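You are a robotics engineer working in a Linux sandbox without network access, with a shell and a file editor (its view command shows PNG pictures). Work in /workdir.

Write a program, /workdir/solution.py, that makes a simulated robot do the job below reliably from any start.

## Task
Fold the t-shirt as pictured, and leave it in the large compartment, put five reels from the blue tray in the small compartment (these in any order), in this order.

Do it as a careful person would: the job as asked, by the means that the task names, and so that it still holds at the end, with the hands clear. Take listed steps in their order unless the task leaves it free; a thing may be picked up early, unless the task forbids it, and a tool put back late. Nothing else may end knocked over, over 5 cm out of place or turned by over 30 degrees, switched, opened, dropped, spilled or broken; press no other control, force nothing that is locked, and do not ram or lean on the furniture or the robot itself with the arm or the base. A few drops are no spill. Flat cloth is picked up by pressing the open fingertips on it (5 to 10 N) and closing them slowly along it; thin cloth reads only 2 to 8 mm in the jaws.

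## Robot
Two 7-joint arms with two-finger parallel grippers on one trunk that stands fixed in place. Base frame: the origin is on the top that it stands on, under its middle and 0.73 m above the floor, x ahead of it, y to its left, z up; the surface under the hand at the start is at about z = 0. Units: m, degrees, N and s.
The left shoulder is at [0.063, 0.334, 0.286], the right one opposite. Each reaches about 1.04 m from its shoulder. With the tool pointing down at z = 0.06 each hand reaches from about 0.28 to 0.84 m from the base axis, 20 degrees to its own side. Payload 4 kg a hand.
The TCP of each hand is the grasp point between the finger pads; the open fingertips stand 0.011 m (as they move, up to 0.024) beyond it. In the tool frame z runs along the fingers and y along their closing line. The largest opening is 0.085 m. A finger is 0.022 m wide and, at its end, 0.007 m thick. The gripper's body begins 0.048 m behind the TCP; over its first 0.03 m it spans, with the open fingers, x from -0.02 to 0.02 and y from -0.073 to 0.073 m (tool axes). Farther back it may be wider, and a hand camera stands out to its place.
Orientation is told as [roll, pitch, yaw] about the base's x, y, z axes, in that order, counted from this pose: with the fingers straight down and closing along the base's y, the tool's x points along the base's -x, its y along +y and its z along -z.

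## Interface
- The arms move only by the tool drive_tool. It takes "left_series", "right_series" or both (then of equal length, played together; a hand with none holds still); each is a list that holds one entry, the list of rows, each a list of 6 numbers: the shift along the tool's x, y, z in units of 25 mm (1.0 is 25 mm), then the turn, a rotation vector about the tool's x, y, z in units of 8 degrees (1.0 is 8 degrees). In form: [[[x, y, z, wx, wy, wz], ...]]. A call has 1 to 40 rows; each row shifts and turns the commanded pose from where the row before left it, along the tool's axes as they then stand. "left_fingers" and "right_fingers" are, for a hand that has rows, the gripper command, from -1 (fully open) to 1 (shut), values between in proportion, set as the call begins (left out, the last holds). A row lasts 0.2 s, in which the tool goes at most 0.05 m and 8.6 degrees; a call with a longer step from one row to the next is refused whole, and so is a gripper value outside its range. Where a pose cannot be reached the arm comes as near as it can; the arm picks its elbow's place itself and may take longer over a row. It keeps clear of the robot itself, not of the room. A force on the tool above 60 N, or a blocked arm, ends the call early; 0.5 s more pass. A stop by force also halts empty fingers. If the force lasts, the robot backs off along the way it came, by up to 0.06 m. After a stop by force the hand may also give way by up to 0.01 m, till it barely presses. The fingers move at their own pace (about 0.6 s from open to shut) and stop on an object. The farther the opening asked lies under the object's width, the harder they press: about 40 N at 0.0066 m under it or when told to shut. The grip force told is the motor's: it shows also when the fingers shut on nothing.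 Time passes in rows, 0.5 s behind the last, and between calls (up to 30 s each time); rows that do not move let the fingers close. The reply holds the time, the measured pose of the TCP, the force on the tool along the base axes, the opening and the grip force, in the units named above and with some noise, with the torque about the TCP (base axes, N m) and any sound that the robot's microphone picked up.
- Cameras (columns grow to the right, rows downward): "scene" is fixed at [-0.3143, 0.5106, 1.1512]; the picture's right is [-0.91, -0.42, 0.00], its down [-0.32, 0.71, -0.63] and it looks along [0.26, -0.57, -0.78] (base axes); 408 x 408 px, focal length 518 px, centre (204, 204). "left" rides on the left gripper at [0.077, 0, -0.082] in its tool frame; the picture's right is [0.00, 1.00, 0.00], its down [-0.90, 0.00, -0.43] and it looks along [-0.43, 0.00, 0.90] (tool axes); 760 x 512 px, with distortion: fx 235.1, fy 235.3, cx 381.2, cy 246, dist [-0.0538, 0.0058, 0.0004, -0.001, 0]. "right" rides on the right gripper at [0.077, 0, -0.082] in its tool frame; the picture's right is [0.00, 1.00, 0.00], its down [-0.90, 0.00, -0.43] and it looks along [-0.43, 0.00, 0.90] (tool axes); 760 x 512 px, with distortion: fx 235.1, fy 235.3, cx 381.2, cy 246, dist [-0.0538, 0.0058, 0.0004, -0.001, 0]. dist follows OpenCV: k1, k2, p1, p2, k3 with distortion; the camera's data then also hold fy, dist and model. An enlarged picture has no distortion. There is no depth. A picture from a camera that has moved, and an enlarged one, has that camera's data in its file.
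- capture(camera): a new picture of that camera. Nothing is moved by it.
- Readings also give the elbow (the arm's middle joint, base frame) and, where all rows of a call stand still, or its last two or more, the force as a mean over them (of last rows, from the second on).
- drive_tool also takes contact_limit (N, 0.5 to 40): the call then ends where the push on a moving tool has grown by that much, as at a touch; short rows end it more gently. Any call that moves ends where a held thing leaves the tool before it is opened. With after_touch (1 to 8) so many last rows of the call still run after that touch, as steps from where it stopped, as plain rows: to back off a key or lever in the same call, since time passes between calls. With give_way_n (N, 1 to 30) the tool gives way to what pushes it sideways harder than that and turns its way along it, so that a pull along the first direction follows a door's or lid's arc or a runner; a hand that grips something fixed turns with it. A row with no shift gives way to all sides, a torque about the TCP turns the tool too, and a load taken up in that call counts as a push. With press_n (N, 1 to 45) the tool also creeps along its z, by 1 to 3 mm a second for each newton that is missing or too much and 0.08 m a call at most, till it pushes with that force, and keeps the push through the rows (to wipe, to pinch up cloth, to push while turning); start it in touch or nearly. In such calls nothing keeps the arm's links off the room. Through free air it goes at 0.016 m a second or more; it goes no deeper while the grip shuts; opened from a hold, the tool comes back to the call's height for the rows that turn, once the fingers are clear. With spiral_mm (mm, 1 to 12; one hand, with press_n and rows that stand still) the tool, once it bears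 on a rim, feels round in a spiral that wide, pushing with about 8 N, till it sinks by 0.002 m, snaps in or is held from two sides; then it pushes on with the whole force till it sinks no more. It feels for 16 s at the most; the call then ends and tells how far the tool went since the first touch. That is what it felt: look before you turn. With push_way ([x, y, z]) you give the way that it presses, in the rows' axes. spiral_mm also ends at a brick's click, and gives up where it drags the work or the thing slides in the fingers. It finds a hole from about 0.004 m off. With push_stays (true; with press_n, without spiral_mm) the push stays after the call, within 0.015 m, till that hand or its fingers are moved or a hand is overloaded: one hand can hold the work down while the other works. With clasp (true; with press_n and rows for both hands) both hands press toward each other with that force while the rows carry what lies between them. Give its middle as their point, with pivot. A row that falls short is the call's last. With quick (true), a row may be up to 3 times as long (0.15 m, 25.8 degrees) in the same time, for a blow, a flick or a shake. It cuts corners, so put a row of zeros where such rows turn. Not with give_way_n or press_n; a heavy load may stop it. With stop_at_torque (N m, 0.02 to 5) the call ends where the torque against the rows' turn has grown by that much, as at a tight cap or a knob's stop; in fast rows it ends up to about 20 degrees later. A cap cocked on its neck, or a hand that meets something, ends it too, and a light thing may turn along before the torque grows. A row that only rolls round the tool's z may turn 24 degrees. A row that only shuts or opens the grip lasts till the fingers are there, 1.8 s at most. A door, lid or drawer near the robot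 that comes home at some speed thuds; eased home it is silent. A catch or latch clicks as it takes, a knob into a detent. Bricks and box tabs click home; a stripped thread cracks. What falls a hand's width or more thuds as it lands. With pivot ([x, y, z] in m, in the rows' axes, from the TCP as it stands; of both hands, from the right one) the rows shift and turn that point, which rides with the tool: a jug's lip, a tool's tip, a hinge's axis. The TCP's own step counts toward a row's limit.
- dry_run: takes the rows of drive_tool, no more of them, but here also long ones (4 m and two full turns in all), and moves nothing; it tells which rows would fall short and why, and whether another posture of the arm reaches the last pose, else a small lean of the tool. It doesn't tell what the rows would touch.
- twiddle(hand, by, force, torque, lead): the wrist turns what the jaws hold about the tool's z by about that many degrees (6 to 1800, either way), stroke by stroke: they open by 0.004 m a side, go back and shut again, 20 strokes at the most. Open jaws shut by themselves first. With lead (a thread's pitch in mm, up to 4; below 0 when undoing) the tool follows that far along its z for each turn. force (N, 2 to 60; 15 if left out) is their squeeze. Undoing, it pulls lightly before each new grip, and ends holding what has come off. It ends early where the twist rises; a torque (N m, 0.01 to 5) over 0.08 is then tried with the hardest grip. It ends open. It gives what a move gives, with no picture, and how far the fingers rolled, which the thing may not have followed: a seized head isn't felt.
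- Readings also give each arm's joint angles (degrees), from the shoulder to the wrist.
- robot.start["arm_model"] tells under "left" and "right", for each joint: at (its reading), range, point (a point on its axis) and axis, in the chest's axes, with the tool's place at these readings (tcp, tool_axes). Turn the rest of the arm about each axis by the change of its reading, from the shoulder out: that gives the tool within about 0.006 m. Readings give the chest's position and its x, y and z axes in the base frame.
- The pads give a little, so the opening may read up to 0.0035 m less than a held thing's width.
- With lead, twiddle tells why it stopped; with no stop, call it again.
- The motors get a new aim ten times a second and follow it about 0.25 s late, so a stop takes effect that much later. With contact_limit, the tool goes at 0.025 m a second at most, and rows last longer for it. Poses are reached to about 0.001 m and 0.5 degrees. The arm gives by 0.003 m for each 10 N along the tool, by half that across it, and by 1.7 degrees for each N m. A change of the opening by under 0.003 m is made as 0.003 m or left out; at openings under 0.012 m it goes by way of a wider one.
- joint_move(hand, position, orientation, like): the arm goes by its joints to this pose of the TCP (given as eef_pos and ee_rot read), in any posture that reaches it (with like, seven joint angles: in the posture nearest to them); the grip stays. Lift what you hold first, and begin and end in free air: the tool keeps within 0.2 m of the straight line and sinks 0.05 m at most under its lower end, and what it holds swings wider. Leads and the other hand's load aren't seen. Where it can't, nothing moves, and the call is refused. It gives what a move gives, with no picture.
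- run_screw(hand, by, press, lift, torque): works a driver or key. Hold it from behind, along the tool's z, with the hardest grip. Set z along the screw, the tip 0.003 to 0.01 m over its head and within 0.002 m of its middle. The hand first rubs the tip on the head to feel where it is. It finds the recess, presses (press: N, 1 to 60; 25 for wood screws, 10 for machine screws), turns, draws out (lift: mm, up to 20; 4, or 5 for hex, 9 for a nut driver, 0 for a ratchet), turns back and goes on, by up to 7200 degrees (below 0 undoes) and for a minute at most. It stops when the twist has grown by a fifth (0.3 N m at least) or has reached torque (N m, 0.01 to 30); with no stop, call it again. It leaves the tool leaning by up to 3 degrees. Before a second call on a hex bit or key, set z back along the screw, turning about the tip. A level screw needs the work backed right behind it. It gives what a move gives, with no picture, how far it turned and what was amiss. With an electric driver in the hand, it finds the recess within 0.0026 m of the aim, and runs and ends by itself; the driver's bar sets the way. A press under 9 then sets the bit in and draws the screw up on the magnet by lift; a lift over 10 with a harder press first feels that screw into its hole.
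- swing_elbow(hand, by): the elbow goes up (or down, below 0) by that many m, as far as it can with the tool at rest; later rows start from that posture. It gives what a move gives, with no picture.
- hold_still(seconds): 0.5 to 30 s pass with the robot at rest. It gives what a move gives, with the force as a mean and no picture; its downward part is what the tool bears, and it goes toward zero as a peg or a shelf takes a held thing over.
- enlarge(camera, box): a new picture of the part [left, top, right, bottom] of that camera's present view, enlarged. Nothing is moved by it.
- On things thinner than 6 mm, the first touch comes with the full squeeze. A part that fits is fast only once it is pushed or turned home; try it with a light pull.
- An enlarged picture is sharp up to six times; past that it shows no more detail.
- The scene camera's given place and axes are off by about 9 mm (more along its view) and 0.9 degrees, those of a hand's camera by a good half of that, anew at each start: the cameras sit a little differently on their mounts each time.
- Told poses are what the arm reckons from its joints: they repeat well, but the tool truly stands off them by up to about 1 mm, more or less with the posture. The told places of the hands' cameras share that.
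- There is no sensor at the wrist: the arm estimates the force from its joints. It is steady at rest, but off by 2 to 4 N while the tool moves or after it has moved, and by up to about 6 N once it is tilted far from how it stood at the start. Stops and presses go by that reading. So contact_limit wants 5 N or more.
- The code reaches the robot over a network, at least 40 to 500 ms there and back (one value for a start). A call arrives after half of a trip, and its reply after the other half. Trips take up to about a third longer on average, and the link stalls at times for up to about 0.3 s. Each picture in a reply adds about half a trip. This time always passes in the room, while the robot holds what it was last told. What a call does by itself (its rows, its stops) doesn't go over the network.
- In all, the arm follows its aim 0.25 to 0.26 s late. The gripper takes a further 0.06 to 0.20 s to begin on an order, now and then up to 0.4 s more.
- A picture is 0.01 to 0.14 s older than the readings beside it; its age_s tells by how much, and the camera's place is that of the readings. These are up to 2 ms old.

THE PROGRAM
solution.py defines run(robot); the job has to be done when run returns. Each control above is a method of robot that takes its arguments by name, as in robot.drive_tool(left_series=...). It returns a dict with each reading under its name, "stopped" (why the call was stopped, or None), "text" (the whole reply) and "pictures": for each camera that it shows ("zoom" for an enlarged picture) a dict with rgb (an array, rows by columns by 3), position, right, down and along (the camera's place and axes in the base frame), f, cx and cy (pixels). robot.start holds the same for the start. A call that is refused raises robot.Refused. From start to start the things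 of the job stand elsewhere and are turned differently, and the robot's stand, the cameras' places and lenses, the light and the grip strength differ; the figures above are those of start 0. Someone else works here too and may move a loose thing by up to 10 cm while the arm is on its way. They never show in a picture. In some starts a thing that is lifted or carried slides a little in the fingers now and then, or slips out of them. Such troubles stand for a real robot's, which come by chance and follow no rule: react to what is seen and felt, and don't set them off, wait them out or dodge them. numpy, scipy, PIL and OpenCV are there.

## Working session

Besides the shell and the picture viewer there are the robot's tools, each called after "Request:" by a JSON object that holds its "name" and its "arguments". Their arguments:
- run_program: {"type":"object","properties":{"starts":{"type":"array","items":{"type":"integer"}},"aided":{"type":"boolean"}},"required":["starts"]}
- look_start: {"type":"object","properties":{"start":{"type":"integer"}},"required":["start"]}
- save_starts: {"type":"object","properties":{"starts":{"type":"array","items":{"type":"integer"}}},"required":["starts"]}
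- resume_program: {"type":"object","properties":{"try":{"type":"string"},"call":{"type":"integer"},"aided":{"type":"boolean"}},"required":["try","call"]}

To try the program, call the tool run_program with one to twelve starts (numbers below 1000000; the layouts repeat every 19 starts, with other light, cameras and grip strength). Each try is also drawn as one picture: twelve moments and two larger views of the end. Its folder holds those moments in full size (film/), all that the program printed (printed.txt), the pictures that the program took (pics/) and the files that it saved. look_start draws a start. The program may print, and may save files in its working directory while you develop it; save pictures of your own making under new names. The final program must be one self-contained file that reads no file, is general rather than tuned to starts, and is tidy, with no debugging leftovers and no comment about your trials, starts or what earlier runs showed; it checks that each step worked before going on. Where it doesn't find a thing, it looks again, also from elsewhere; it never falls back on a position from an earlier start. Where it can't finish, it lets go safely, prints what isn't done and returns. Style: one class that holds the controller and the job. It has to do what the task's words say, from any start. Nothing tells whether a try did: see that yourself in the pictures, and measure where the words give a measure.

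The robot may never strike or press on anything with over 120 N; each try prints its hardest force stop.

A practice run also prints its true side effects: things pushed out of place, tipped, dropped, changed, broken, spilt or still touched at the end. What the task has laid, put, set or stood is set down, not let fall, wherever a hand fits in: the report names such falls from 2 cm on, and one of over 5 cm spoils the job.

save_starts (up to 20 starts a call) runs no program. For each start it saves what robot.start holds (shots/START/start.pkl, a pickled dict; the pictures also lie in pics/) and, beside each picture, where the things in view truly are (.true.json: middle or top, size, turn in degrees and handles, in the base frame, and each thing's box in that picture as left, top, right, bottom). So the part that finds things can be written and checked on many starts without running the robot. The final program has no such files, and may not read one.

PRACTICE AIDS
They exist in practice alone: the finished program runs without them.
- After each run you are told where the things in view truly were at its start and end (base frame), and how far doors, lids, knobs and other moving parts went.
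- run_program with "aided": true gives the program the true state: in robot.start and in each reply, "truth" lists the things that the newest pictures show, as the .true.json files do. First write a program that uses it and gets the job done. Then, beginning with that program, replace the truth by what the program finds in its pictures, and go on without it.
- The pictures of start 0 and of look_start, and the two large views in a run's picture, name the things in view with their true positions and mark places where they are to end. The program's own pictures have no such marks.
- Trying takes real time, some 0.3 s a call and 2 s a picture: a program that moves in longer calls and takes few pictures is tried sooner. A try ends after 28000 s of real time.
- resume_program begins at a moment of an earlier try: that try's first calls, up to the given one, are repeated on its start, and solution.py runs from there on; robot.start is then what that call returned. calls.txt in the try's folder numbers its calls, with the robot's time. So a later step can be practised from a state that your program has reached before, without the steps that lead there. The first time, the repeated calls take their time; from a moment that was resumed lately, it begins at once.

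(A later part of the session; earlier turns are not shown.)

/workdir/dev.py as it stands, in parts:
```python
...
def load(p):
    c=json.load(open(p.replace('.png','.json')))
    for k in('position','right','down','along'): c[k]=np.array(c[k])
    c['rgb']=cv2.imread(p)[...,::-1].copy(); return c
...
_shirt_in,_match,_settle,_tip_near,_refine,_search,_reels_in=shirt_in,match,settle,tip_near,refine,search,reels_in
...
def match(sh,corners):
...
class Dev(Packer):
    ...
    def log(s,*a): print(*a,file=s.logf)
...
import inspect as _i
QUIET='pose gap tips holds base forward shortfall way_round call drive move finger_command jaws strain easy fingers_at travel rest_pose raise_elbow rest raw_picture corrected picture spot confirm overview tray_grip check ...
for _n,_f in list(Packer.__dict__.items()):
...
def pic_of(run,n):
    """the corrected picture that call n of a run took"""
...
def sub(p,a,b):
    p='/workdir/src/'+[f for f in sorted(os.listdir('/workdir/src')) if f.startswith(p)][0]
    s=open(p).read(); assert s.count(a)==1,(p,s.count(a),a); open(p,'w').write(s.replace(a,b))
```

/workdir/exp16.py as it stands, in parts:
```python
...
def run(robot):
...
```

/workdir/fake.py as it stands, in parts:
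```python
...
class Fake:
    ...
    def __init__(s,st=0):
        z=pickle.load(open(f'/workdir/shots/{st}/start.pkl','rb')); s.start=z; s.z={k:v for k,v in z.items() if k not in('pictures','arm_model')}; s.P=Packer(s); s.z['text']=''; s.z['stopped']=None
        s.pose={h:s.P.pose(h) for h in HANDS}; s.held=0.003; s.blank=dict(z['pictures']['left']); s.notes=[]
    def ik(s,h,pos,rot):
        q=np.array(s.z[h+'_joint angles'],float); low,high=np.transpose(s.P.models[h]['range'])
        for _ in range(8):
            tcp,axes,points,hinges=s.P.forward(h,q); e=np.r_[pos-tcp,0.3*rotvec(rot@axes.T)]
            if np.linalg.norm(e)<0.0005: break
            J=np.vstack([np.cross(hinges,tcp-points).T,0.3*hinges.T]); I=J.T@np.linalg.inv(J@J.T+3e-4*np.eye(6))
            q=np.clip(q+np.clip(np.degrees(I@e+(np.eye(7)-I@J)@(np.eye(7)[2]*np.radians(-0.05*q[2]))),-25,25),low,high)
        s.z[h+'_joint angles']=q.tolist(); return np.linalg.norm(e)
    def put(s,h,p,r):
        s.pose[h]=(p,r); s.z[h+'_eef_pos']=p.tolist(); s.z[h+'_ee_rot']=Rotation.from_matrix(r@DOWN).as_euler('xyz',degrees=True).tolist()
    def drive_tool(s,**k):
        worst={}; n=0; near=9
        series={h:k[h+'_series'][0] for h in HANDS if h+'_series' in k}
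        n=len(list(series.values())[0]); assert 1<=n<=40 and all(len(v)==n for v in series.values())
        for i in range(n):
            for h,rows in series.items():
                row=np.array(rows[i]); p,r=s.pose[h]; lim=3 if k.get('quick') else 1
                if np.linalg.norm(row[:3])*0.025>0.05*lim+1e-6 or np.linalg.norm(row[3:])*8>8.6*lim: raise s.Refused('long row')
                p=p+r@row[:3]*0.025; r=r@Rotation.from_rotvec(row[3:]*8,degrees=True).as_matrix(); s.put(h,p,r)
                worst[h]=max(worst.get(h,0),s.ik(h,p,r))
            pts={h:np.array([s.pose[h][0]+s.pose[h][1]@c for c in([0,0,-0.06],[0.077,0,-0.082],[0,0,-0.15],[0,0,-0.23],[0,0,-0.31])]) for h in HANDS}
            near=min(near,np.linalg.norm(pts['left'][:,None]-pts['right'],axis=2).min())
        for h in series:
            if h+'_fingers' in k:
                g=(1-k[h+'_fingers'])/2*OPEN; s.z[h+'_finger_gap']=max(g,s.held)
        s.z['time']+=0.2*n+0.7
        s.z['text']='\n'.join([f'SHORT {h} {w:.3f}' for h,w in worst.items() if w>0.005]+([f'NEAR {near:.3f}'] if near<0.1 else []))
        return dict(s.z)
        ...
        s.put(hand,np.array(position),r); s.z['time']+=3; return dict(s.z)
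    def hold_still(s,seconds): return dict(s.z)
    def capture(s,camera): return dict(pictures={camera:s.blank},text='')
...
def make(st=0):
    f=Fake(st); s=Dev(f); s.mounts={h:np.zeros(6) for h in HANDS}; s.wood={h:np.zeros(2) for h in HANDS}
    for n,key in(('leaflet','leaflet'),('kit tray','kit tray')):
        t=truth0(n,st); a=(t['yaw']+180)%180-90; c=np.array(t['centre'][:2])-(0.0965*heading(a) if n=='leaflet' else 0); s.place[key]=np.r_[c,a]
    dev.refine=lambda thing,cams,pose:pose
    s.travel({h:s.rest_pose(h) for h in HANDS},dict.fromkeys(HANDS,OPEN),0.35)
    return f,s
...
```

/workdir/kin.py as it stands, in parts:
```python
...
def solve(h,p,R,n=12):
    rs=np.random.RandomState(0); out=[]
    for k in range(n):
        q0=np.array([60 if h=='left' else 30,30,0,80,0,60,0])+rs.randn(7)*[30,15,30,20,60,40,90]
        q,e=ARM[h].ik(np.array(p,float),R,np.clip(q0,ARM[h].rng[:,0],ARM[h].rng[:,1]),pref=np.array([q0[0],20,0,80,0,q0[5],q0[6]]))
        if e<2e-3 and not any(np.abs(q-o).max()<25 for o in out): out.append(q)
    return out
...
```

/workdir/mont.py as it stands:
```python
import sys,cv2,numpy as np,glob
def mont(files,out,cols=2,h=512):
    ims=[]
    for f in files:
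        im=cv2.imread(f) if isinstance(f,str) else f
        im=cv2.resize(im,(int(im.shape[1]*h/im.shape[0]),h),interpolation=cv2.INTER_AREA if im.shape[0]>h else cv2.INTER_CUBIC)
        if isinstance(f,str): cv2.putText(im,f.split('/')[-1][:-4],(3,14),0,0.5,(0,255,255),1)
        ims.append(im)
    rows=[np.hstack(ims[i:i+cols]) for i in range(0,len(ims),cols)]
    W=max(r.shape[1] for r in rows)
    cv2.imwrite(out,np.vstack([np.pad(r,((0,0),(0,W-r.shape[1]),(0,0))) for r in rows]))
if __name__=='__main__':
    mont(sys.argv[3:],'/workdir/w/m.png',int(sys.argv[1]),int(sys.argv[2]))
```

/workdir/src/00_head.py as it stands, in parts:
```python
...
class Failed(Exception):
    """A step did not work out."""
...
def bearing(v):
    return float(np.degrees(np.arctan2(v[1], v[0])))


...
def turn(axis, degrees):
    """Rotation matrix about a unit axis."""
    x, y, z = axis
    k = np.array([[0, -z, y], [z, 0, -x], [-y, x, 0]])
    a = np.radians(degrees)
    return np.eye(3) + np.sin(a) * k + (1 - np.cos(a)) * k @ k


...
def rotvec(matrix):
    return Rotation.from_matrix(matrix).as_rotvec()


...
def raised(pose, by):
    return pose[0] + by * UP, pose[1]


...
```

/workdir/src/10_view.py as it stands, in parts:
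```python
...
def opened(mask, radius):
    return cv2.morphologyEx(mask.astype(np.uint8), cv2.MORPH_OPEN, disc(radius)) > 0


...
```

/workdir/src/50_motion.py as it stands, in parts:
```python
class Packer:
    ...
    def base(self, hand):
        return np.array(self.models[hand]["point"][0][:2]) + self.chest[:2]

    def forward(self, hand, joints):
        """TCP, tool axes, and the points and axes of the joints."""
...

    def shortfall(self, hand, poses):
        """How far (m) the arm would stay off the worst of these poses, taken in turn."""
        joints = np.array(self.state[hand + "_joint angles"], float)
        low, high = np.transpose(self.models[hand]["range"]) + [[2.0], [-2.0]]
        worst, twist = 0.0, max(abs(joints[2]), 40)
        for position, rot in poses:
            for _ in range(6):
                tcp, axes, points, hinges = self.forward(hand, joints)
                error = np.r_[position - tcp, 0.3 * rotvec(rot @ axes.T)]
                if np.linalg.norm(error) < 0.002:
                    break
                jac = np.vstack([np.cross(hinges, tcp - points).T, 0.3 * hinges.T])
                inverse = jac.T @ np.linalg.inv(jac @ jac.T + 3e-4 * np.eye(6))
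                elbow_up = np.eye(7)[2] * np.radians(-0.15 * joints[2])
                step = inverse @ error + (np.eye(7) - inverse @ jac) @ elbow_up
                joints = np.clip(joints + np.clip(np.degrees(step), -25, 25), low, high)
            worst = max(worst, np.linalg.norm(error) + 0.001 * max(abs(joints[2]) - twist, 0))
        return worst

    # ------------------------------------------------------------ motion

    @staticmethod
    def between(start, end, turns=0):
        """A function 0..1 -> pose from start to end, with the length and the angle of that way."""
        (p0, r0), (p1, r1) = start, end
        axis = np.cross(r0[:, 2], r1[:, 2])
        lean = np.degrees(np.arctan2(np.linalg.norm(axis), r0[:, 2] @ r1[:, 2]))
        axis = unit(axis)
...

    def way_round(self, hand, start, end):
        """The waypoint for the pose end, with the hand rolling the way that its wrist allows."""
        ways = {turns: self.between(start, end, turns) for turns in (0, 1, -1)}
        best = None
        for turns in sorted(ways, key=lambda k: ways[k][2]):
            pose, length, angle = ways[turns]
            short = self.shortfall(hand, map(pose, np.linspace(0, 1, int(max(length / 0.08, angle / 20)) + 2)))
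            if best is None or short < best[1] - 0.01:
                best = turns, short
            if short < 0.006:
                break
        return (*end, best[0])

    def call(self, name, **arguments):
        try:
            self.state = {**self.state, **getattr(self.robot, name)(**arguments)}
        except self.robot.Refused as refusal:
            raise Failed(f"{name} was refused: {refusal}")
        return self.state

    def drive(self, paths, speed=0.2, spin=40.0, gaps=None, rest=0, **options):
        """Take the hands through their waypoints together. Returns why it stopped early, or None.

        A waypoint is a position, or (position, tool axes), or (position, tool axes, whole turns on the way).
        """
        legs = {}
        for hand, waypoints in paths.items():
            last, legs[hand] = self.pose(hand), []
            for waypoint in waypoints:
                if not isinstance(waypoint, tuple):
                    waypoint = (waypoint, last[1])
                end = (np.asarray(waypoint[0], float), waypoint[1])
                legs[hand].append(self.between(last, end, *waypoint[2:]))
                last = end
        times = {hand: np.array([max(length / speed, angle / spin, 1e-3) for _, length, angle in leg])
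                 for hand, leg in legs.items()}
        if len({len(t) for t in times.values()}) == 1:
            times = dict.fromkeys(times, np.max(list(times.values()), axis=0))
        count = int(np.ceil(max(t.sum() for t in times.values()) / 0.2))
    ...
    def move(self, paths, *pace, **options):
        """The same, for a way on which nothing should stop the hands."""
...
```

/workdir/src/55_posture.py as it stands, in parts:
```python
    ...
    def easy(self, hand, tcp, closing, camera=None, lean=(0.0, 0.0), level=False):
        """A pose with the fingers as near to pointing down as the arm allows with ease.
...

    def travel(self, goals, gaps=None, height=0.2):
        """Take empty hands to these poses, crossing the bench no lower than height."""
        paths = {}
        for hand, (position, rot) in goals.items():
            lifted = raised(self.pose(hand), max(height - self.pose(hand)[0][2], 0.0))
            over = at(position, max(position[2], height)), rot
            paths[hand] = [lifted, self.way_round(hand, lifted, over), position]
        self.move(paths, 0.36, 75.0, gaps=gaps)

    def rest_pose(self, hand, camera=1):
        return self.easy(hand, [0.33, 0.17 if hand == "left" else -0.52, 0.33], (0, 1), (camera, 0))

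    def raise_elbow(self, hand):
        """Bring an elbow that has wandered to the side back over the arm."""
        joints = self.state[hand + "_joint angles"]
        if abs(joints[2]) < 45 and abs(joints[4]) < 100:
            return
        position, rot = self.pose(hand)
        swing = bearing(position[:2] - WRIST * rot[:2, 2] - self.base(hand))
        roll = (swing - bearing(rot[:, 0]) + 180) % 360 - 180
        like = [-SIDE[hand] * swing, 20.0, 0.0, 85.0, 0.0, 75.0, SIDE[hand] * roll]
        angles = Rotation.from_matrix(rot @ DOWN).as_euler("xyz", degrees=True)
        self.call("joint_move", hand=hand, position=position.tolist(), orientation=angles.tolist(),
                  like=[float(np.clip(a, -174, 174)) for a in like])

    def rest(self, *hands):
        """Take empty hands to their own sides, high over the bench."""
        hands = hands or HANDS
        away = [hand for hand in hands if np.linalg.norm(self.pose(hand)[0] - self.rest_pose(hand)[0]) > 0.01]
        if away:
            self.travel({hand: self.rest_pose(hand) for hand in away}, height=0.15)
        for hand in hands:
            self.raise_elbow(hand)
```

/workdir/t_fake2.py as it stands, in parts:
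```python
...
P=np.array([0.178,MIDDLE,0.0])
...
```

```bash
cd /workdir && cp -r src old/src_023 && python3 - <<'E'
from dev import sub
import re
s=open('src/50_motion.py').read()
a=s.index('    def shortfall'); b=s.index('    # ------------------------------------------------------------ motion')
s=s[:a]+'''    def awkwardness(self, hand, poses):
        """By how many degrees the arm would overstep its easy ranges, following these poses with the least motion."""
        joints = np.array(self.state[hand + "_joint angles"], float)
        low, high = np.transpose(self.models[hand]["range"]) + np.outer([1, -1], [15, 10, 80, 6, 15, 2, 15])
        worst = 0.0
        for position, rot in poses:
            for _ in range(2):
                tcp, axes, points, hinges = self.forward(hand, joints)
                error = np.r_[position - tcp, 0.3 * rotvec(rot @ axes.T)]
                jac = np.vstack([np.cross(hinges, tcp - points).T, 0.3 * hinges.T])
                step = jac.T @ np.linalg.solve(jac @ jac.T + 2e-4 * np.eye(6), error)
                joints = joints + np.clip(np.degrees(step), -25, 25)
            worst = max(worst, np.max(low - joints), np.max(joints - high))
        return worst + np.sum(np.maximum(low - joints, 0) + np.maximum(joints - high, 0))

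'''+s[b:]
a=s.index('    def way_round'); b=s.index('    def call(')
s=s[:a]+'''    def way_round(self, hand, start, end):
        """The waypoint for the pose end, with the hand rolling the way that suits its wrist."""
        ways = {turns: self.between(start, end, turns) for turns in (0, 1, -1)}
        costs = {}
        for turns in sorted(ways, key=lambda k: ways[k][2])[:2]:
            pose, length, angle = ways[turns]
            steps = np.linspace(0, 1, int(max(length / 0.05, angle / 12)) + 2)
            costs[turns] = self.awkwardness(hand, map(pose, steps)) + 0.03 * angle
            if costs[turns] < 5.4:
                break
        return (*end, min(costs, key=costs.get))

'''+s[b:]
open('src/50_motion.py','w').write(s)
sub('50','''        for hand, waypoints in paths.items():
            goal = waypoints[-1][0] if isinstance(waypoints[-1], tuple) else waypoints[-1]
            if np.linalg.norm(self.pose(hand)[0] - goal) > 0.02:
                raise Failed(f"the {hand} hand fell short of its goal")
''','''        for hand, waypoints in paths.items():
            goal = waypoints[-1][0] if isinstance(waypoints[-1], tuple) else waypoints[-1]
            if np.linalg.norm(self.pose(hand)[0] - goal) > 0.02:
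                raise Failed("an arm fell short of its goal")
''')
s=open('src/55_posture.py').read()
a=s.index('    def travel(')
s=s[:a]+'''    def travel(self, goals, gaps=None, height=0.2):
        """Take empty hands to these poses, crossing the bench no lower than height."""
        paths = {}
        for hand, (position, rot) in goals.items():
            lifted = raised(self.pose(hand), max(height - self.pose(hand)[0][2], 0.0))
            over = at(position, max(position[2], height)), rot
            paths[hand] = [lifted, self.way_round(hand, lifted, over), position]
        self.move(paths, 0.36, 75.0, gaps=gaps)

    def rest_pose(self, hand):
        return np.array([0.45, 0.2 if hand == "left" else -0.55, 0.3]), rpy(yaw=180)

    def set_upright(self, hand, position, rot):
        """Go by the joints to a pose in free air, arriving with the elbow over the arm."""
        swing = bearing(position[:2] - WRIST * rot[:2, 2] - self.base(hand))
        roll = (swing - bearing(rot[:, 0]) + 180) % 360 - 180
        like = [-SIDE[hand] * swing, 20.0, 0.0, 85.0, 0.0, 75.0, SIDE[hand] * roll]
        angles = Rotation.from_matrix(rot @ DOWN).as_euler("xyz", degrees=True)
        self.call("joint_move", hand=hand, position=position.tolist(), orientation=angles.tolist(),
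                  like=[float(np.clip(a, -174, 174)) for a in like])

    def lift_off(self, hand):
        """Lift an empty hand off the bench, easing its wrist on the way."""
        position, rot = self.pose(hand)
        if position[2] < 0.12:
            roll = SIDE[hand] * self.state[hand + "_joint angles"][6]
            rot = turn(UP, roll - np.clip(roll, -130, 130)) @ rot
            self.drive({hand: [self.easy(hand, [min(position[0], 0.54), position[1], 0.16], rot[:, 1], rot[:, 0])]})

    def rest(self, *hands):
        """Take empty hands to their own sides, high over the bench, with their elbows up."""
        goals = {hand: self.rest_pose(hand) for hand in hands or HANDS}
        away = {hand: goal for hand, goal in goals.items() if np.linalg.norm(self.pose(hand)[0] - goal[0]) > 0.01}
        if away:
            try:
                self.travel(away, height=0.15)
            except Failed:
                for hand in away:
                    self.lift_off(hand)
        for hand, goal in goals.items():
            joints = self.state[hand + "_joint angles"]
            if np.linalg.norm(self.pose(hand)[0] - goal[0]) > 0.02 or max(abs(joints[2]), abs(joints[4])) > 35:
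                self.set_upright(hand, *goal)
'''
open('src/55_posture.py','w').write(s)
s=open('fake.py').read()
a=s.index('    def ik('); b=s.index('    def put(')
s=s[:a]+'''    def ik(s,h,pos,rot):
        q=np.array(s.z[h+'_joint angles'],float)
        for _ in range(8):
            tcp,axes,points,hinges=s.P.forward(h,q); e=np.r_[pos-tcp,0.3*rotvec(rot@axes.T)]
            if np.linalg.norm(e)<0.0005: break
            J=np.vstack([np.cross(hinges,tcp-points).T,0.3*hinges.T]); I=J.T@np.linalg.inv(J@J.T+1e-4*np.eye(6))
            q=q+np.clip(np.degrees(I@e),-25,25)
        s.z[h+'_joint angles']=q.tolist()
        for j,lim in enumerate([160,115,75,141,160,116.5,155]):
            if abs(q[j])>lim and abs(q[j])>abs(s.over.get((h,j),0)): s.over[h,j]=q[j]
        if q[1]<-12: s.over[h,1]=min(q[1],s.over.get((h,1),0))
        return np.linalg.norm(e)
'''+s[b:]
s=s.replace("worst={}; n=0; near=9","worst={}; n=0; near=9; s.over={}").replace("s.notes=[]","s.notes=[]; s.over={}")
s=s.replace("+([f'NEAR {near:.3f}'] if near<0.1 else []))","+([f'NEAR {near:.3f}'] if near<0.1 else [])+[f'SHORT {h} q{j+1}={v:.0f}' for (h,j),v in s.over.items()])")
s=s.replace("    def hold_still","""    def swing_elbow(s,hand,by):
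        q=np.array(s.z[hand+'_joint angles'])
        for _ in range(200):
            if abs(q[2])<28: break
            tcp,axes,points,hinges=s.P.forward(hand,q); J=np.vstack([np.cross(hinges,tcp-points).T,0.3*hinges.T]); n=np.linalg.svd(J)[2][-1]
            s.z[hand+'_joint angles']=(q-n*np.sign(n[2]*q[2])*2).tolist(); s.ik(hand,*s.pose[hand]); q=np.array(s.z[hand+'_joint angles'])
        return dict(s.z)
    def hold_still""")
s=s.replace("s.travel({h:s.rest_pose(h) for h in HANDS},dict.fromkeys(HANDS,OPEN),0.35)","s.travel({h:s.rest_pose(h) for h in HANDS},dict.fromkeys(HANDS,OPEN),0.35); s.rest()")
open('fake.py','w').write(s)
E
sed -i 's/shortfall way_round/awkwardness way_round/; s/raise_elbow/lift_off/' dev.py; cat t_fake1.py t_fake2.py; grep -h '^#1[0-9] \|^#[147] ' runs/023_start2[0-3]/log.txt | grep -v capture | cut -c1-100 | head -30; python3 - <<'E'
import pickle,numpy as np
for st in range(19):
    z=pickle.load(open(f'/workdir/shots/{st}/start.pkl','rb')); print(st,z['left_eef_pos'],z['left_ee_rot'],z['right_eef_pos'],z['right_ee_rot'],np.round(z['left_joint angles']),np.round(z['right_joint angles']))
E
```

```text
from fake import *
for st in range(19):
    f,s=make(st)
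    reels=[np.array(t['centre'][:2]) for t in json.load(open(f'/workdir/shots/{st}/pics/000_scene.true.json'))['things'] if t['name']=='reel']
    def g():
        s.park_leaflet(); s.slide_tray(np.array([0.305,-0.37,0.0])); s.rest(); s.slide_tray(np.array([0.37,MIDDLE-0.005,0.0])); s.rest()
        f.held=0.032; slots=list(np.linspace(-0.085,0.085,5))
        for r in sorted(reels,key=lambda reel: np.linalg.norm(reel - s.base("left"))):
            dev.reels_in=lambda *a:[r]; s.find_reel() if len(slots)==5 else None
            p=s.pick_reel(r,slots); s.place_reel(*p); slots.remove(p[2])
        s.stowed_reels(); f.held=0.003
        s.return_tray(); s.return_leaflet(); s.rest()
    s.go(g); report(s,st)
from fake import *
rect=lambda l,w:[(0,w/2),(l,w/2),(l,-w/2),(0,-w/2)]
P=np.array([0.178,MIDDLE,0.0])
def case(tag,g,*shirts):
    f,s=make(0); s.home=dict(s.place); script(*shirts); s.go(lambda:g(s)); report(s,tag)
heap=drawn([(0.1*np.cos(a),0.11*np.sin(a)) for a in np.arange(0,6.28,0.5)],(0.19,-0.16,0))
ropeL=drawn(rect(0.4,0.1),(0.49,-0.07,90)); ropeR=drawn(rect(0.46,0.1),(0.49,-0.51,90))
case('shake',lambda s:s.shake_out(heap),ropeL,ropeR)
ropeL2=drawn(rect(0.47,0.1),(0.49,-0.14,90))
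case('shake1',lambda s:s.shake_out(heap),ropeL2)
f1=drawn(WHOLE,(0.2,-0.15,8))
case('hem',lambda s:s.lay_by_hem(f1,np.array([0.2,-0.15,8])),f1)
f2=drawn(WHOLE,(0.6,-0.15,170))
case('sleeves',lambda s:(s.take_sleeves(f2,np.array([0.6,-0.15,170]),1),s.lay_between()),f2)
def sw(s):
    s.take_hem(f1,np.array([0.2,-0.15,8])); s.swap_hem([s.straight_up(HANDS,0.13),s.facing((0.41,MIDDLE),0.465,0.146)],0.146); s.log('> after')
    span = s.tips("left") - s.tips("right"); angle=(bearing(span)-90+180)%360-180; print('angle',angle)
    s.carry([s.straight_up(HANDS,0.13)]+[s.facing((0.41, MIDDLE + 0.0005 * a), 0.465, 0.146, a) for a in np.linspace(angle,0,3)])
case('swap',sw,drawn(WHOLE,(0.405,-0.025,-90)))
flat=drawn(WHOLE,P)
a=drawn(LEFT_HALF+[(0.42,-0.09),(0.36,-0.09),(0.32,-0.135),(0.27,-0.09),(0,-0.09)][0:0]+[(0.42,-0.09),(0,-0.09)],P)
b=drawn([(0,0.09),(0.27,0.09),(0.32,0.135),(0.36,0.09),(0.43,0.09),(0.43,-0.09),(0,-0.09)],P)
strip=drawn(rect(0.43,0.18),P); pk=drawn(rect(0.215,0.18),(0.39,MIDDLE,0))
case('sides',lambda s:s.fold_sides(P),drawn(LEFT_HALF+[(0.42,-0.09),(0.36,-0.09),(0.32,-0.135),(0.27,-0.09),(0,-0.09)],P),a,b,strip)
def fh(s):
    p=s.fold_hem(oblong(strip,P,0.425)); print(s.flaws(p)); s.turn_into_tray(p); s.rest(); s.slide_tray(np.array([0.37, MIDDLE - 0.005, 0.0])); script(drawn(rect(0.215,0.18),(0.3,MIDDLE,0))); print(s.inspect()); s.log('> clear'); s.clear_middle()
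case('fold hem',fh,strip,pk)
case('spread',lambda s:print(s.spread()),flat)
#1 3s/3 l [331,169,330] [0,0,0] F[0,0,1] g85.3 q[18,1,-12,100,0,77,149] 
#1 3s/3 r [330,-520,330] [0,0,0] F[-2,0,-1] g85.3 q[14,2,53,100,-2,77,-140] 
#4 6s/9 l [300,121,270] [-19,-4,55] F[0,1,1] g85.3 q[-3,-10,-42,123,-3,45,87] 
#4 6s/9 r [300,-521,270] [25,0,-55] F[0,1,0] g85.3 q[0,3,67,118,-29,69,-154] 
#7 13s/20 l [359,81,359] [18,13,110] F[1,-1,-1] g85.3 q[-4,14,-35,86,-13,82,43] 
#7 13s/20 r [361,-480,360] [-18,13,-110] F[0,0,0] g85.3 q[-62,23,-45,78,3,102,89] 
#10 16s/29 l [281,140,251] [-7,4,165] F[0,-1,1] g85.3 q[42,2,-6,115,9,62,-38] 
#10 16s/29 r [280,-540,250] [7,4,-165] F[-1,1,0] g85.3 q[-76,-1,-32,119,0,53,59] 
#13 19s/34 l [330,100,330] [22,-4,-140] F[0,0,-1] g85.3 q[32,-8,1,114,-12,54,-66] 
#13 19s/34 r [330,-500,330] [-23,-4,140] F[-1,0,0] g85.3 q[-76,7,-26,99,-18,82,13] 
#16 21s/40 l [300,100,330] [0,18,180] F[0,-1,0] g85.3 q[41,-4,-14,108,14,65,-61] 
#16 21s/40 r [300,-499,330] [0,18,-180] F[0,0,-1] g85.3 q[-71,-11,-17,114,-19,67,61] 
#19 29s/63 l [330,170,330] [0,0,180] F[0,-2,2] g85.3 q[30,0,0,101,0,77,-30] 
#19 29s/63 r [330,-521,330] [0,0,180] F[-1,0,-1] g85.3 q[-63,4,-30,98,2,77,32] 
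#1 3s/3 l [329,170,330] [0,0,0] F[0,1,1] g85.3 q[19,1,-11,101,0,77,149] 
#1 3s/3 r [330,-521,330] [0,0,0] F[0,0,2] g85.3 q[-6,2,30,99,-1,77,-142] 
#4 6s/10 l [300,120,270] [-19,-4,55] F[0,1,-1] g85.3 q[-2,-10,-41,123,-2,45,86] 
#4 6s/10 r [299,-519,270] [25,0,-55] F[0,4,0] g85.3 q[-21,2,44,117,-28,68,-156] 
#7 11s/22 l [360,80,359] [17,13,110] F[1,-1,0] g85.3 q[-2,14,-33,86,-13,83,43] 
#7 11s/22 r [360,-480,361] [-17,13,-110] F[0,0,-1] g85.3 q[-63,23,-45,78,3,102,90] 
#10 14s/30 l [279,139,251] [-7,4,165] F[1,0,2] g85.3 q[42,2,-7,115,8,63,-38] 
#10 14s/30 r [279,-540,250] [7,3,-165] F[-1,0,0] g85.3 q[-76,-1,-32,119,0,54,58] 
#13 16s/36 l [330,101,330] [23,-4,-140] F[0,0,1] g85.3 q[31,-8,0,114,-13,53,-66] 
#13 16s/36 r [330,-499,330] [-23,-4,140] F[0,1,-1] g85.3 q[-76,6,-26,100,-18,81,13] 
#16 18s/40 l [300,100,329] [0,18,180] F[1,0,0] g85.3 q[44,-4,-11,109,14,65,-60] 
#16 18s/40 r [300,-500,329] [0,18,180] F[0,0,0] g85.3 q[-72,-11,-18,114,-19,67,60] 
#19 25s/72 l [330,170,331] [0,0,180] F[-1,0,1] g85.3 q[33,0,3,101,0,77,-29] 
#19 25s/72 r [330,-520,330] [0,0,-180] F[0,0,1] g85.3 q[-64,4,-31,98,2,78,32] 
#1 2s/3 l [331,170,330] [0,0,0] F[0,0,-2] g85.3 q[29,1,-1,101,0,77,149] 
#1 2s/3 r [330,-520,330] [0,0,0] F[1,0,-1] g85.3 q[13,2,52,100,-2,77,-141] 
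0 [0.5405, -0.0527, 0.3213] [0.0, 0.0, 0.0] [0.5108, -0.5526, 0.2445] [0.0, 0.0, 0.0] [ 39.  46.   4.  34.  -3. 100. 143.] [  -6.   31.   34.   80.  -18.   74. -139.]
1 [0.5419, -0.0398, 0.3401] [0.0, 0.0, 0.1] [0.439, -0.4174, 0.2368] [0.0, 0.1, 0.1] [ 35.  46.  -8.  31.   6. 103. 140.] [  39.   30.   79.  104.  -31.   72. -132.]
2 [0.5399, -0.0618, 0.2865] [0.0, 0.0, -0.1] [0.4226, -0.5807, 0.3324] [0.0, 0.0, 0.0] [ 36.  47. -10.  39.   7.  94. 138.] [ -18.   18.   23.   81.   -7.   82. -138.]
3 [0.3758, -0.0075, 0.2763] [0.0, 0.0, 0.0] [0.4489, -0.4379, 0.2538] [0.0, 0.0, 0.0] [ 44.  23.  -4.  84.   2.  74. 132.] [  27.   22.   59.   99.  -20.   70. -142.]
4 [0.3714, -0.0585, 0.2433] [0.0, 0.0, 0.0] [0.4824, -0.5875, 0.2593] [0.0, 0.0, 0.0] [ 49.  29.  -4.  80.   2.  71. 127.] [ -12.   29.   31.   80.  -15.   75. -136.]
5 [0.459, 0.0276, 0.2358] [0.0, 0.0, 0.0] [0.4197, -0.447, 0.2941] [0.0, 0.1, 0.3] [ 27.  30. -16.  80.   9.  70. 136.] [  18.   13.   45.   98.   -9.   73. -151.]
6 [0.3764, 0.0044, 0.2564] [0.0, 0.0, 0.1] [0.4388, -0.4618, 0.2367] [0.0, 0.0, 0.1] [ 51.  22.   8.  88.  -3.  70. 137.] [  12.   19.   42.  101.  -14.   65. -145.]
7 [0.5432, 0.0017, 0.2924] [0.1, 0.1, 0.0] [0.4264, -0.4597, 0.2638] [0.1, 0.0, 0.0] [ 28.  41. -16.  51.  10.  90. 140.] [  23.   18.   57.  101.  -16.   70. -142.]
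8 [0.3762, -0.0017, 0.2542] [0.0, 0.0, 0.1] [0.4149, -0.5704, 0.3397] [0.0, -0.1, 0.0] [ 44.  23.  -4.  87.   2.  70. 132.] [ -15.   17.   26.   82.   -7.   83. -138.]
9 [0.5359, 0.0937, 0.2698] [0.0, -0.1, 0.0] [0.4654, -0.4246, 0.3355] [0.0, 0.0, 0.1] [ 11.  35. -29.  69.  17.  80. 142.] [  34.   24.   72.   86.  -23.   86. -142.]
10 [0.5416, 0.0443, 0.2896] [0.0, 0.0, 0.0] [0.4226, -0.3422, 0.3337] [0.0, -0.2, 0.0] [ 20.  38. -22.  58.  13.  86. 141.] [118. -38.  77.  95.  38.  94. 139.]
11 [0.5378, -0.0801, 0.3137] [0.0, 0.0, 0.0] [0.4674, -0.4938, 0.3227] [0.0, 0.0, 0.0] [ 37.  51. -16.  27.  12. 103. 136.] [  12.   22.   50.   83.  -17.   83. -142.]
12 [0.3762, -0.0118, 0.2776] [0.0, 0.0, 0.1] [0.5044, -0.4021, 0.2488] [0.0, -0.1, 0.0] [ 45.  23.  -4.  83.   2.  74. 132.] [  34.   36.   74.   92.  -36.   79. -136.]
13 [0.5415, -0.0368, 0.3063] [0.0, 0.0, 0.0] [0.4183, -0.4406, 0.2726] [0.0, 0.1, 0.1] [ 34.  44.  -9.  41.   6.  95. 140.] [  40.   26.   82.  102.  -26.   76. -131.]
14 [0.5426, -0.0404, 0.3246] [0.0, -0.1, 0.2] [0.378, -0.5851, 0.3452] [0.0, 0.0, 0.0] [ 34.  46. -10.  35.   7. 100. 140.] [ -28.   13.   14.   85.   -3.   83. -138.]
15 [0.5432, 0.0052, 0.3295] [0.0, 0.0, 0.1] [0.4924, -0.5046, 0.3039] [0.0, -0.1, 0.1] [ 26.  42. -23.  44.  15.  96. 139.] [   6.   26.   45.   81.  -18.   81. -142.]
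16 [0.3746, -0.0396, 0.3355] [0.0, -0.1, 0.0] [0.4709, -0.4888, 0.3352] [0.0, 0.0, 0.0] [ 52.  24.   4.  71.  -2.  85. 132.] [  13.   22.   52.   81.  -18.   85. -142.]
17 [0.5422, 0.0402, 0.3223] [0.0, 0.0, 0.1] [0.4865, -0.4907, 0.2349] [0.0, 0.0, 0.1] [ 22.  38. -22.  52.  13.  92. 141.] [   6.   27.   40.   91.  -18.   69. -142.]
18 [0.5434, 0.0068, 0.2844] [0.0, 0.0, 0.0] [0.3947, -0.3738, 0.3394] [0.0, 0.0, 0.1] [ 27.  40. -16.  53.  10.  88. 140.] [108. -37.  73.  98.  35.  94. 144.]
```

```bash
cd /workdir && cat > t_print.py <<'E'
from dev import *
import dev,re
from mont import mont
rows=[];ims=[]
for R in sorted(glob.glob('runs/02[03]_*')):
    L=open(R+'/log.txt').read().split('\n'); run=R[5:]
    for i,l in enumerate(L):
        m=re.match(r'   shirt s(\d+).* print ([\d.]+)',l)
        if not m: continue
        inlay='capture left' in L[i-1]+L[i-2] and any('[37' in x and ',20' in x or '[36' in x and ',20' in x for x in L[i-5:i])
        if not (inlay or float(m[2])>0.4): continue
        cam=pic_of(run,int(m[1])); sh=dev._shirt_in(cam); v=sh.view; red,blue=np.moveaxis(v.tint,-1,0)
        pink=sh.mask&(red>0.06); hole=ndimage.binary_erosion(sh.mask,iterations=4)&(red<0.0)
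        hole=opened(hole,3)
        t=f"{run[-7:]} {m[1]} inlay{int(inlay)} print {m[2]} hole {hole.sum()/3000:.2f}"
        if hole.any(): t+=f" red{np.percentile(red[hole],[10,50,90]).round(2)} blue{np.percentile(blue[hole],[10,50,90]).round(2)} light {np.median(v.light[hole])/np.median(v.light[pink]):.2f} local {np.median(v.light[hole])/np.median(v.light[pink&ndimage.binary_dilation(hole,iterations=15)]):.2f}"
        print(t)
E
python3 t_print.py
```

```text
_start0 089 inlay0 print 0.95 hole 1.14 red[-0.14 -0.12 -0.05] blue[0.18 0.21 0.25] light 1.46 local 1.46
_start0 115 inlay1 print 0.99 hole 1.16 red[-0.11 -0.11 -0.05] blue[0.16 0.17 0.2 ] light 1.39 local 1.46
_start0 122 inlay0 print 0.43 hole 0.80 red[-0.13 -0.11 -0.04] blue[0.13 0.19 0.23] light 1.16 local 1.19
_start0 128 inlay1 print 0.00 hole 0.00
start19 071 inlay0 print 1.03 hole 1.23 red[-0.13 -0.13 -0.05] blue[0.16 0.18 0.22] light 1.62 local 1.42
start19 086 inlay1 print 0.00 hole 0.00
start19 165 inlay0 print 1.01 hole 1.20 red[-0.13 -0.12 -0.05] blue[0.15 0.18 0.22] light 1.45 local 1.40
start19 180 inlay1 print 0.00 hole 0.00
start19 192 inlay1 print 0.00 hole 0.00
start19 204 inlay1 print 0.00 hole 0.00
start21 071 inlay0 print 0.96 hole 1.14 red[-0.14 -0.13 -0.06] blue[0.16 0.19 0.23] light 1.60 local 1.44
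start21 086 inlay1 print 0.00 hole 0.00
start21 170 inlay1 print 0.15 hole 1.19 red[-0.1  -0.09 -0.05] blue[0.16 0.17 0.2 ] light 1.02 local 1.45
start21 176 inlay0 print 1.11 hole 1.30 red[-0.14 -0.14 -0.06] blue[0.16 0.19 0.23] light 1.56 local 1.42
start21 193 inlay1 print 0.00 hole 0.00
start22 061 inlay0 print 1.12 hole 1.34 red[-0.14 -0.14 -0.05] blue[0.14 0.2  0.23] light 1.49 local 1.49
start22 079 inlay0 print 1.17 hole 1.33 red[-0.15 -0.14 -0.06] blue[0.15 0.2  0.24] light 1.42 local 1.41
start22 147 inlay1 print 1.00 hole 1.18 red[-0.12 -0.11 -0.05] blue[0.17 0.19 0.21] light 1.30 local 1.44
start22 154 inlay0 print 0.60 hole 0.77 red[-0.14 -0.13 -0.05] blue[0.16 0.2  0.23] light 1.28 local 1.35
start22 160 inlay1 print 0.00 hole 0.00
start22 171 inlay1 print 0.00 hole 0.00
start23 113 inlay1 print 0.10 hole 0.00
start23 120 inlay0 print 1.08 hole 1.28 red[-0.15 -0.14 -0.05] blue[0.16 0.2  0.24] light 1.49 local 1.42
start23 126 inlay0 print 1.08 hole 1.28 red[-0.14 -0.13 -0.05] blue[0.16 0.2  0.24] light 1.48 local 1.41
start23 131 inlay0 print 1.09 hole 1.28 red[-0.14 -0.13 -0.06] blue[0.16 0.2  0.24] light 1.48 local 1.41
start23 164 inlay1 print 0.11 hole 0.00
start23 171 inlay0 print 1.09 hole 1.29 red[-0.14 -0.13 -0.05] blue[0.16 0.2  0.24] light 1.49 local 1.42
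start23 176 inlay0 print 1.09 hole 1.29 red[-0.14 -0.13 -0.05] blue[0.16 0.2  0.24] light 1.48 local 1.42
start23 181 inlay0 print 1.09 hole 1.29 red[-0.14 -0.13 -0.05] blue[0.16 0.2  0.24] light 1.48 local 1.41
start24 062 inlay0 print 0.48 hole 0.47 red[-0.14 -0.12 -0.06] blue[0.19 0.2  0.24] light 1.54 local 1.44
start24 072 inlay0 print 1.06 hole 1.24 red[-0.15 -0.14 -0.06] blue[0.17 0.21 0.25] light 1.55 local 1.48
start24 087 inlay1 print 0.00 hole 0.00
start24 161 inlay1 print 0.00 hole 0.00
start25 087 inlay1 print 0.00 hole 0.00
start26 051 inlay0 print 0.57 hole 0.66 red[-0.15 -0.15 -0.05] blue[0.18 0.19 0.24] light 1.62 local 1.57
start26 087 inlay1 print 0.30 hole 1.17 red[-0.11 -0.1  -0.05] blue[0.15 0.17 0.2 ] light 1.05 local 1.43
start26 094 inlay0 print 1.08 hole 1.27 red[-0.15 -0.14 -0.06] blue[0.16 0.2  0.24] light 1.58 local 1.44
start26 100 inlay0 print 1.08 hole 1.26 red[-0.15 -0.14 -0.06] blue[0.16 0.2  0.23] light 1.58 local 1.45
start26 106 inlay0 print 1.08 hole 1.27 red[-0.15 -0.14 -0.06] blue[0.16 0.2  0.23] light 1.57 local 1.44
start26 139 inlay1 print 0.06 hole 0.00
start26 146 inlay0 print 1.11 hole 1.29 red[-0.15 -0.14 -0.06] blue[0.17 0.2  0.23] light 1.56 local 1.45
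start26 163 inlay1 print 0.00 hole 0.00
start26 174 inlay1 print 0.00 hole 0.00
start26 200 inlay0 print 0.46 hole 0.53 red[-0.15 -0.14 -0.05] blue[0.18 0.2  0.24] light 1.59 local 1.42
start28 087 inlay1 print 0.99 hole 1.16 red[-0.12 -0.11 -0.05] blue[0.16 0.18 0.2 ] light 1.23 local 1.45
start28 101 inlay1 print 0.00 hole 0.00
start28 154 inlay1 print 0.00 hole 0.00
start28 204 inlay0 print 0.71 hole 0.78 red[-0.14 -0.12 -0.05] blue[0.15 0.19 0.23] light 1.43 local 1.48
start29 071 inlay0 print 1.14 hole 1.39 red[-0.16 -0.15 -0.04] blue[0.06 0.2  0.25] light 1.64 local 1.51
start29 089 inlay0 print 1.04 hole 1.24 red[-0.15 -0.14 -0.05] blue[0.08 0.19 0.24] light 1.51 local 1.47
start29 192 inlay1 print 0.09 hole 0.01 red[-0.13 -0.12 -0.04] blue[0.2  0.21 0.27] light 1.30 local 1.46
start29 199 inlay0 print 1.10 hole 1.32 red[-0.16 -0.16 -0.05] blue[0.12 0.2  0.25] light 1.49 local 1.43
start29 216 inlay1 print 0.00 hole 0.00
start30 086 inlay1 print 1.05 hole 1.17 red[-0.13 -0.12 -0.06] blue[0.17 0.19 0.22] light 1.24 local 1.46
start30 100 inlay1 print 0.00 hole 0.00
start30 168 inlay0 print 0.54 hole 0.70 red[-0.15 -0.12 -0.04] blue[0.16 0.21 0.26] light 1.38 local 1.36
```

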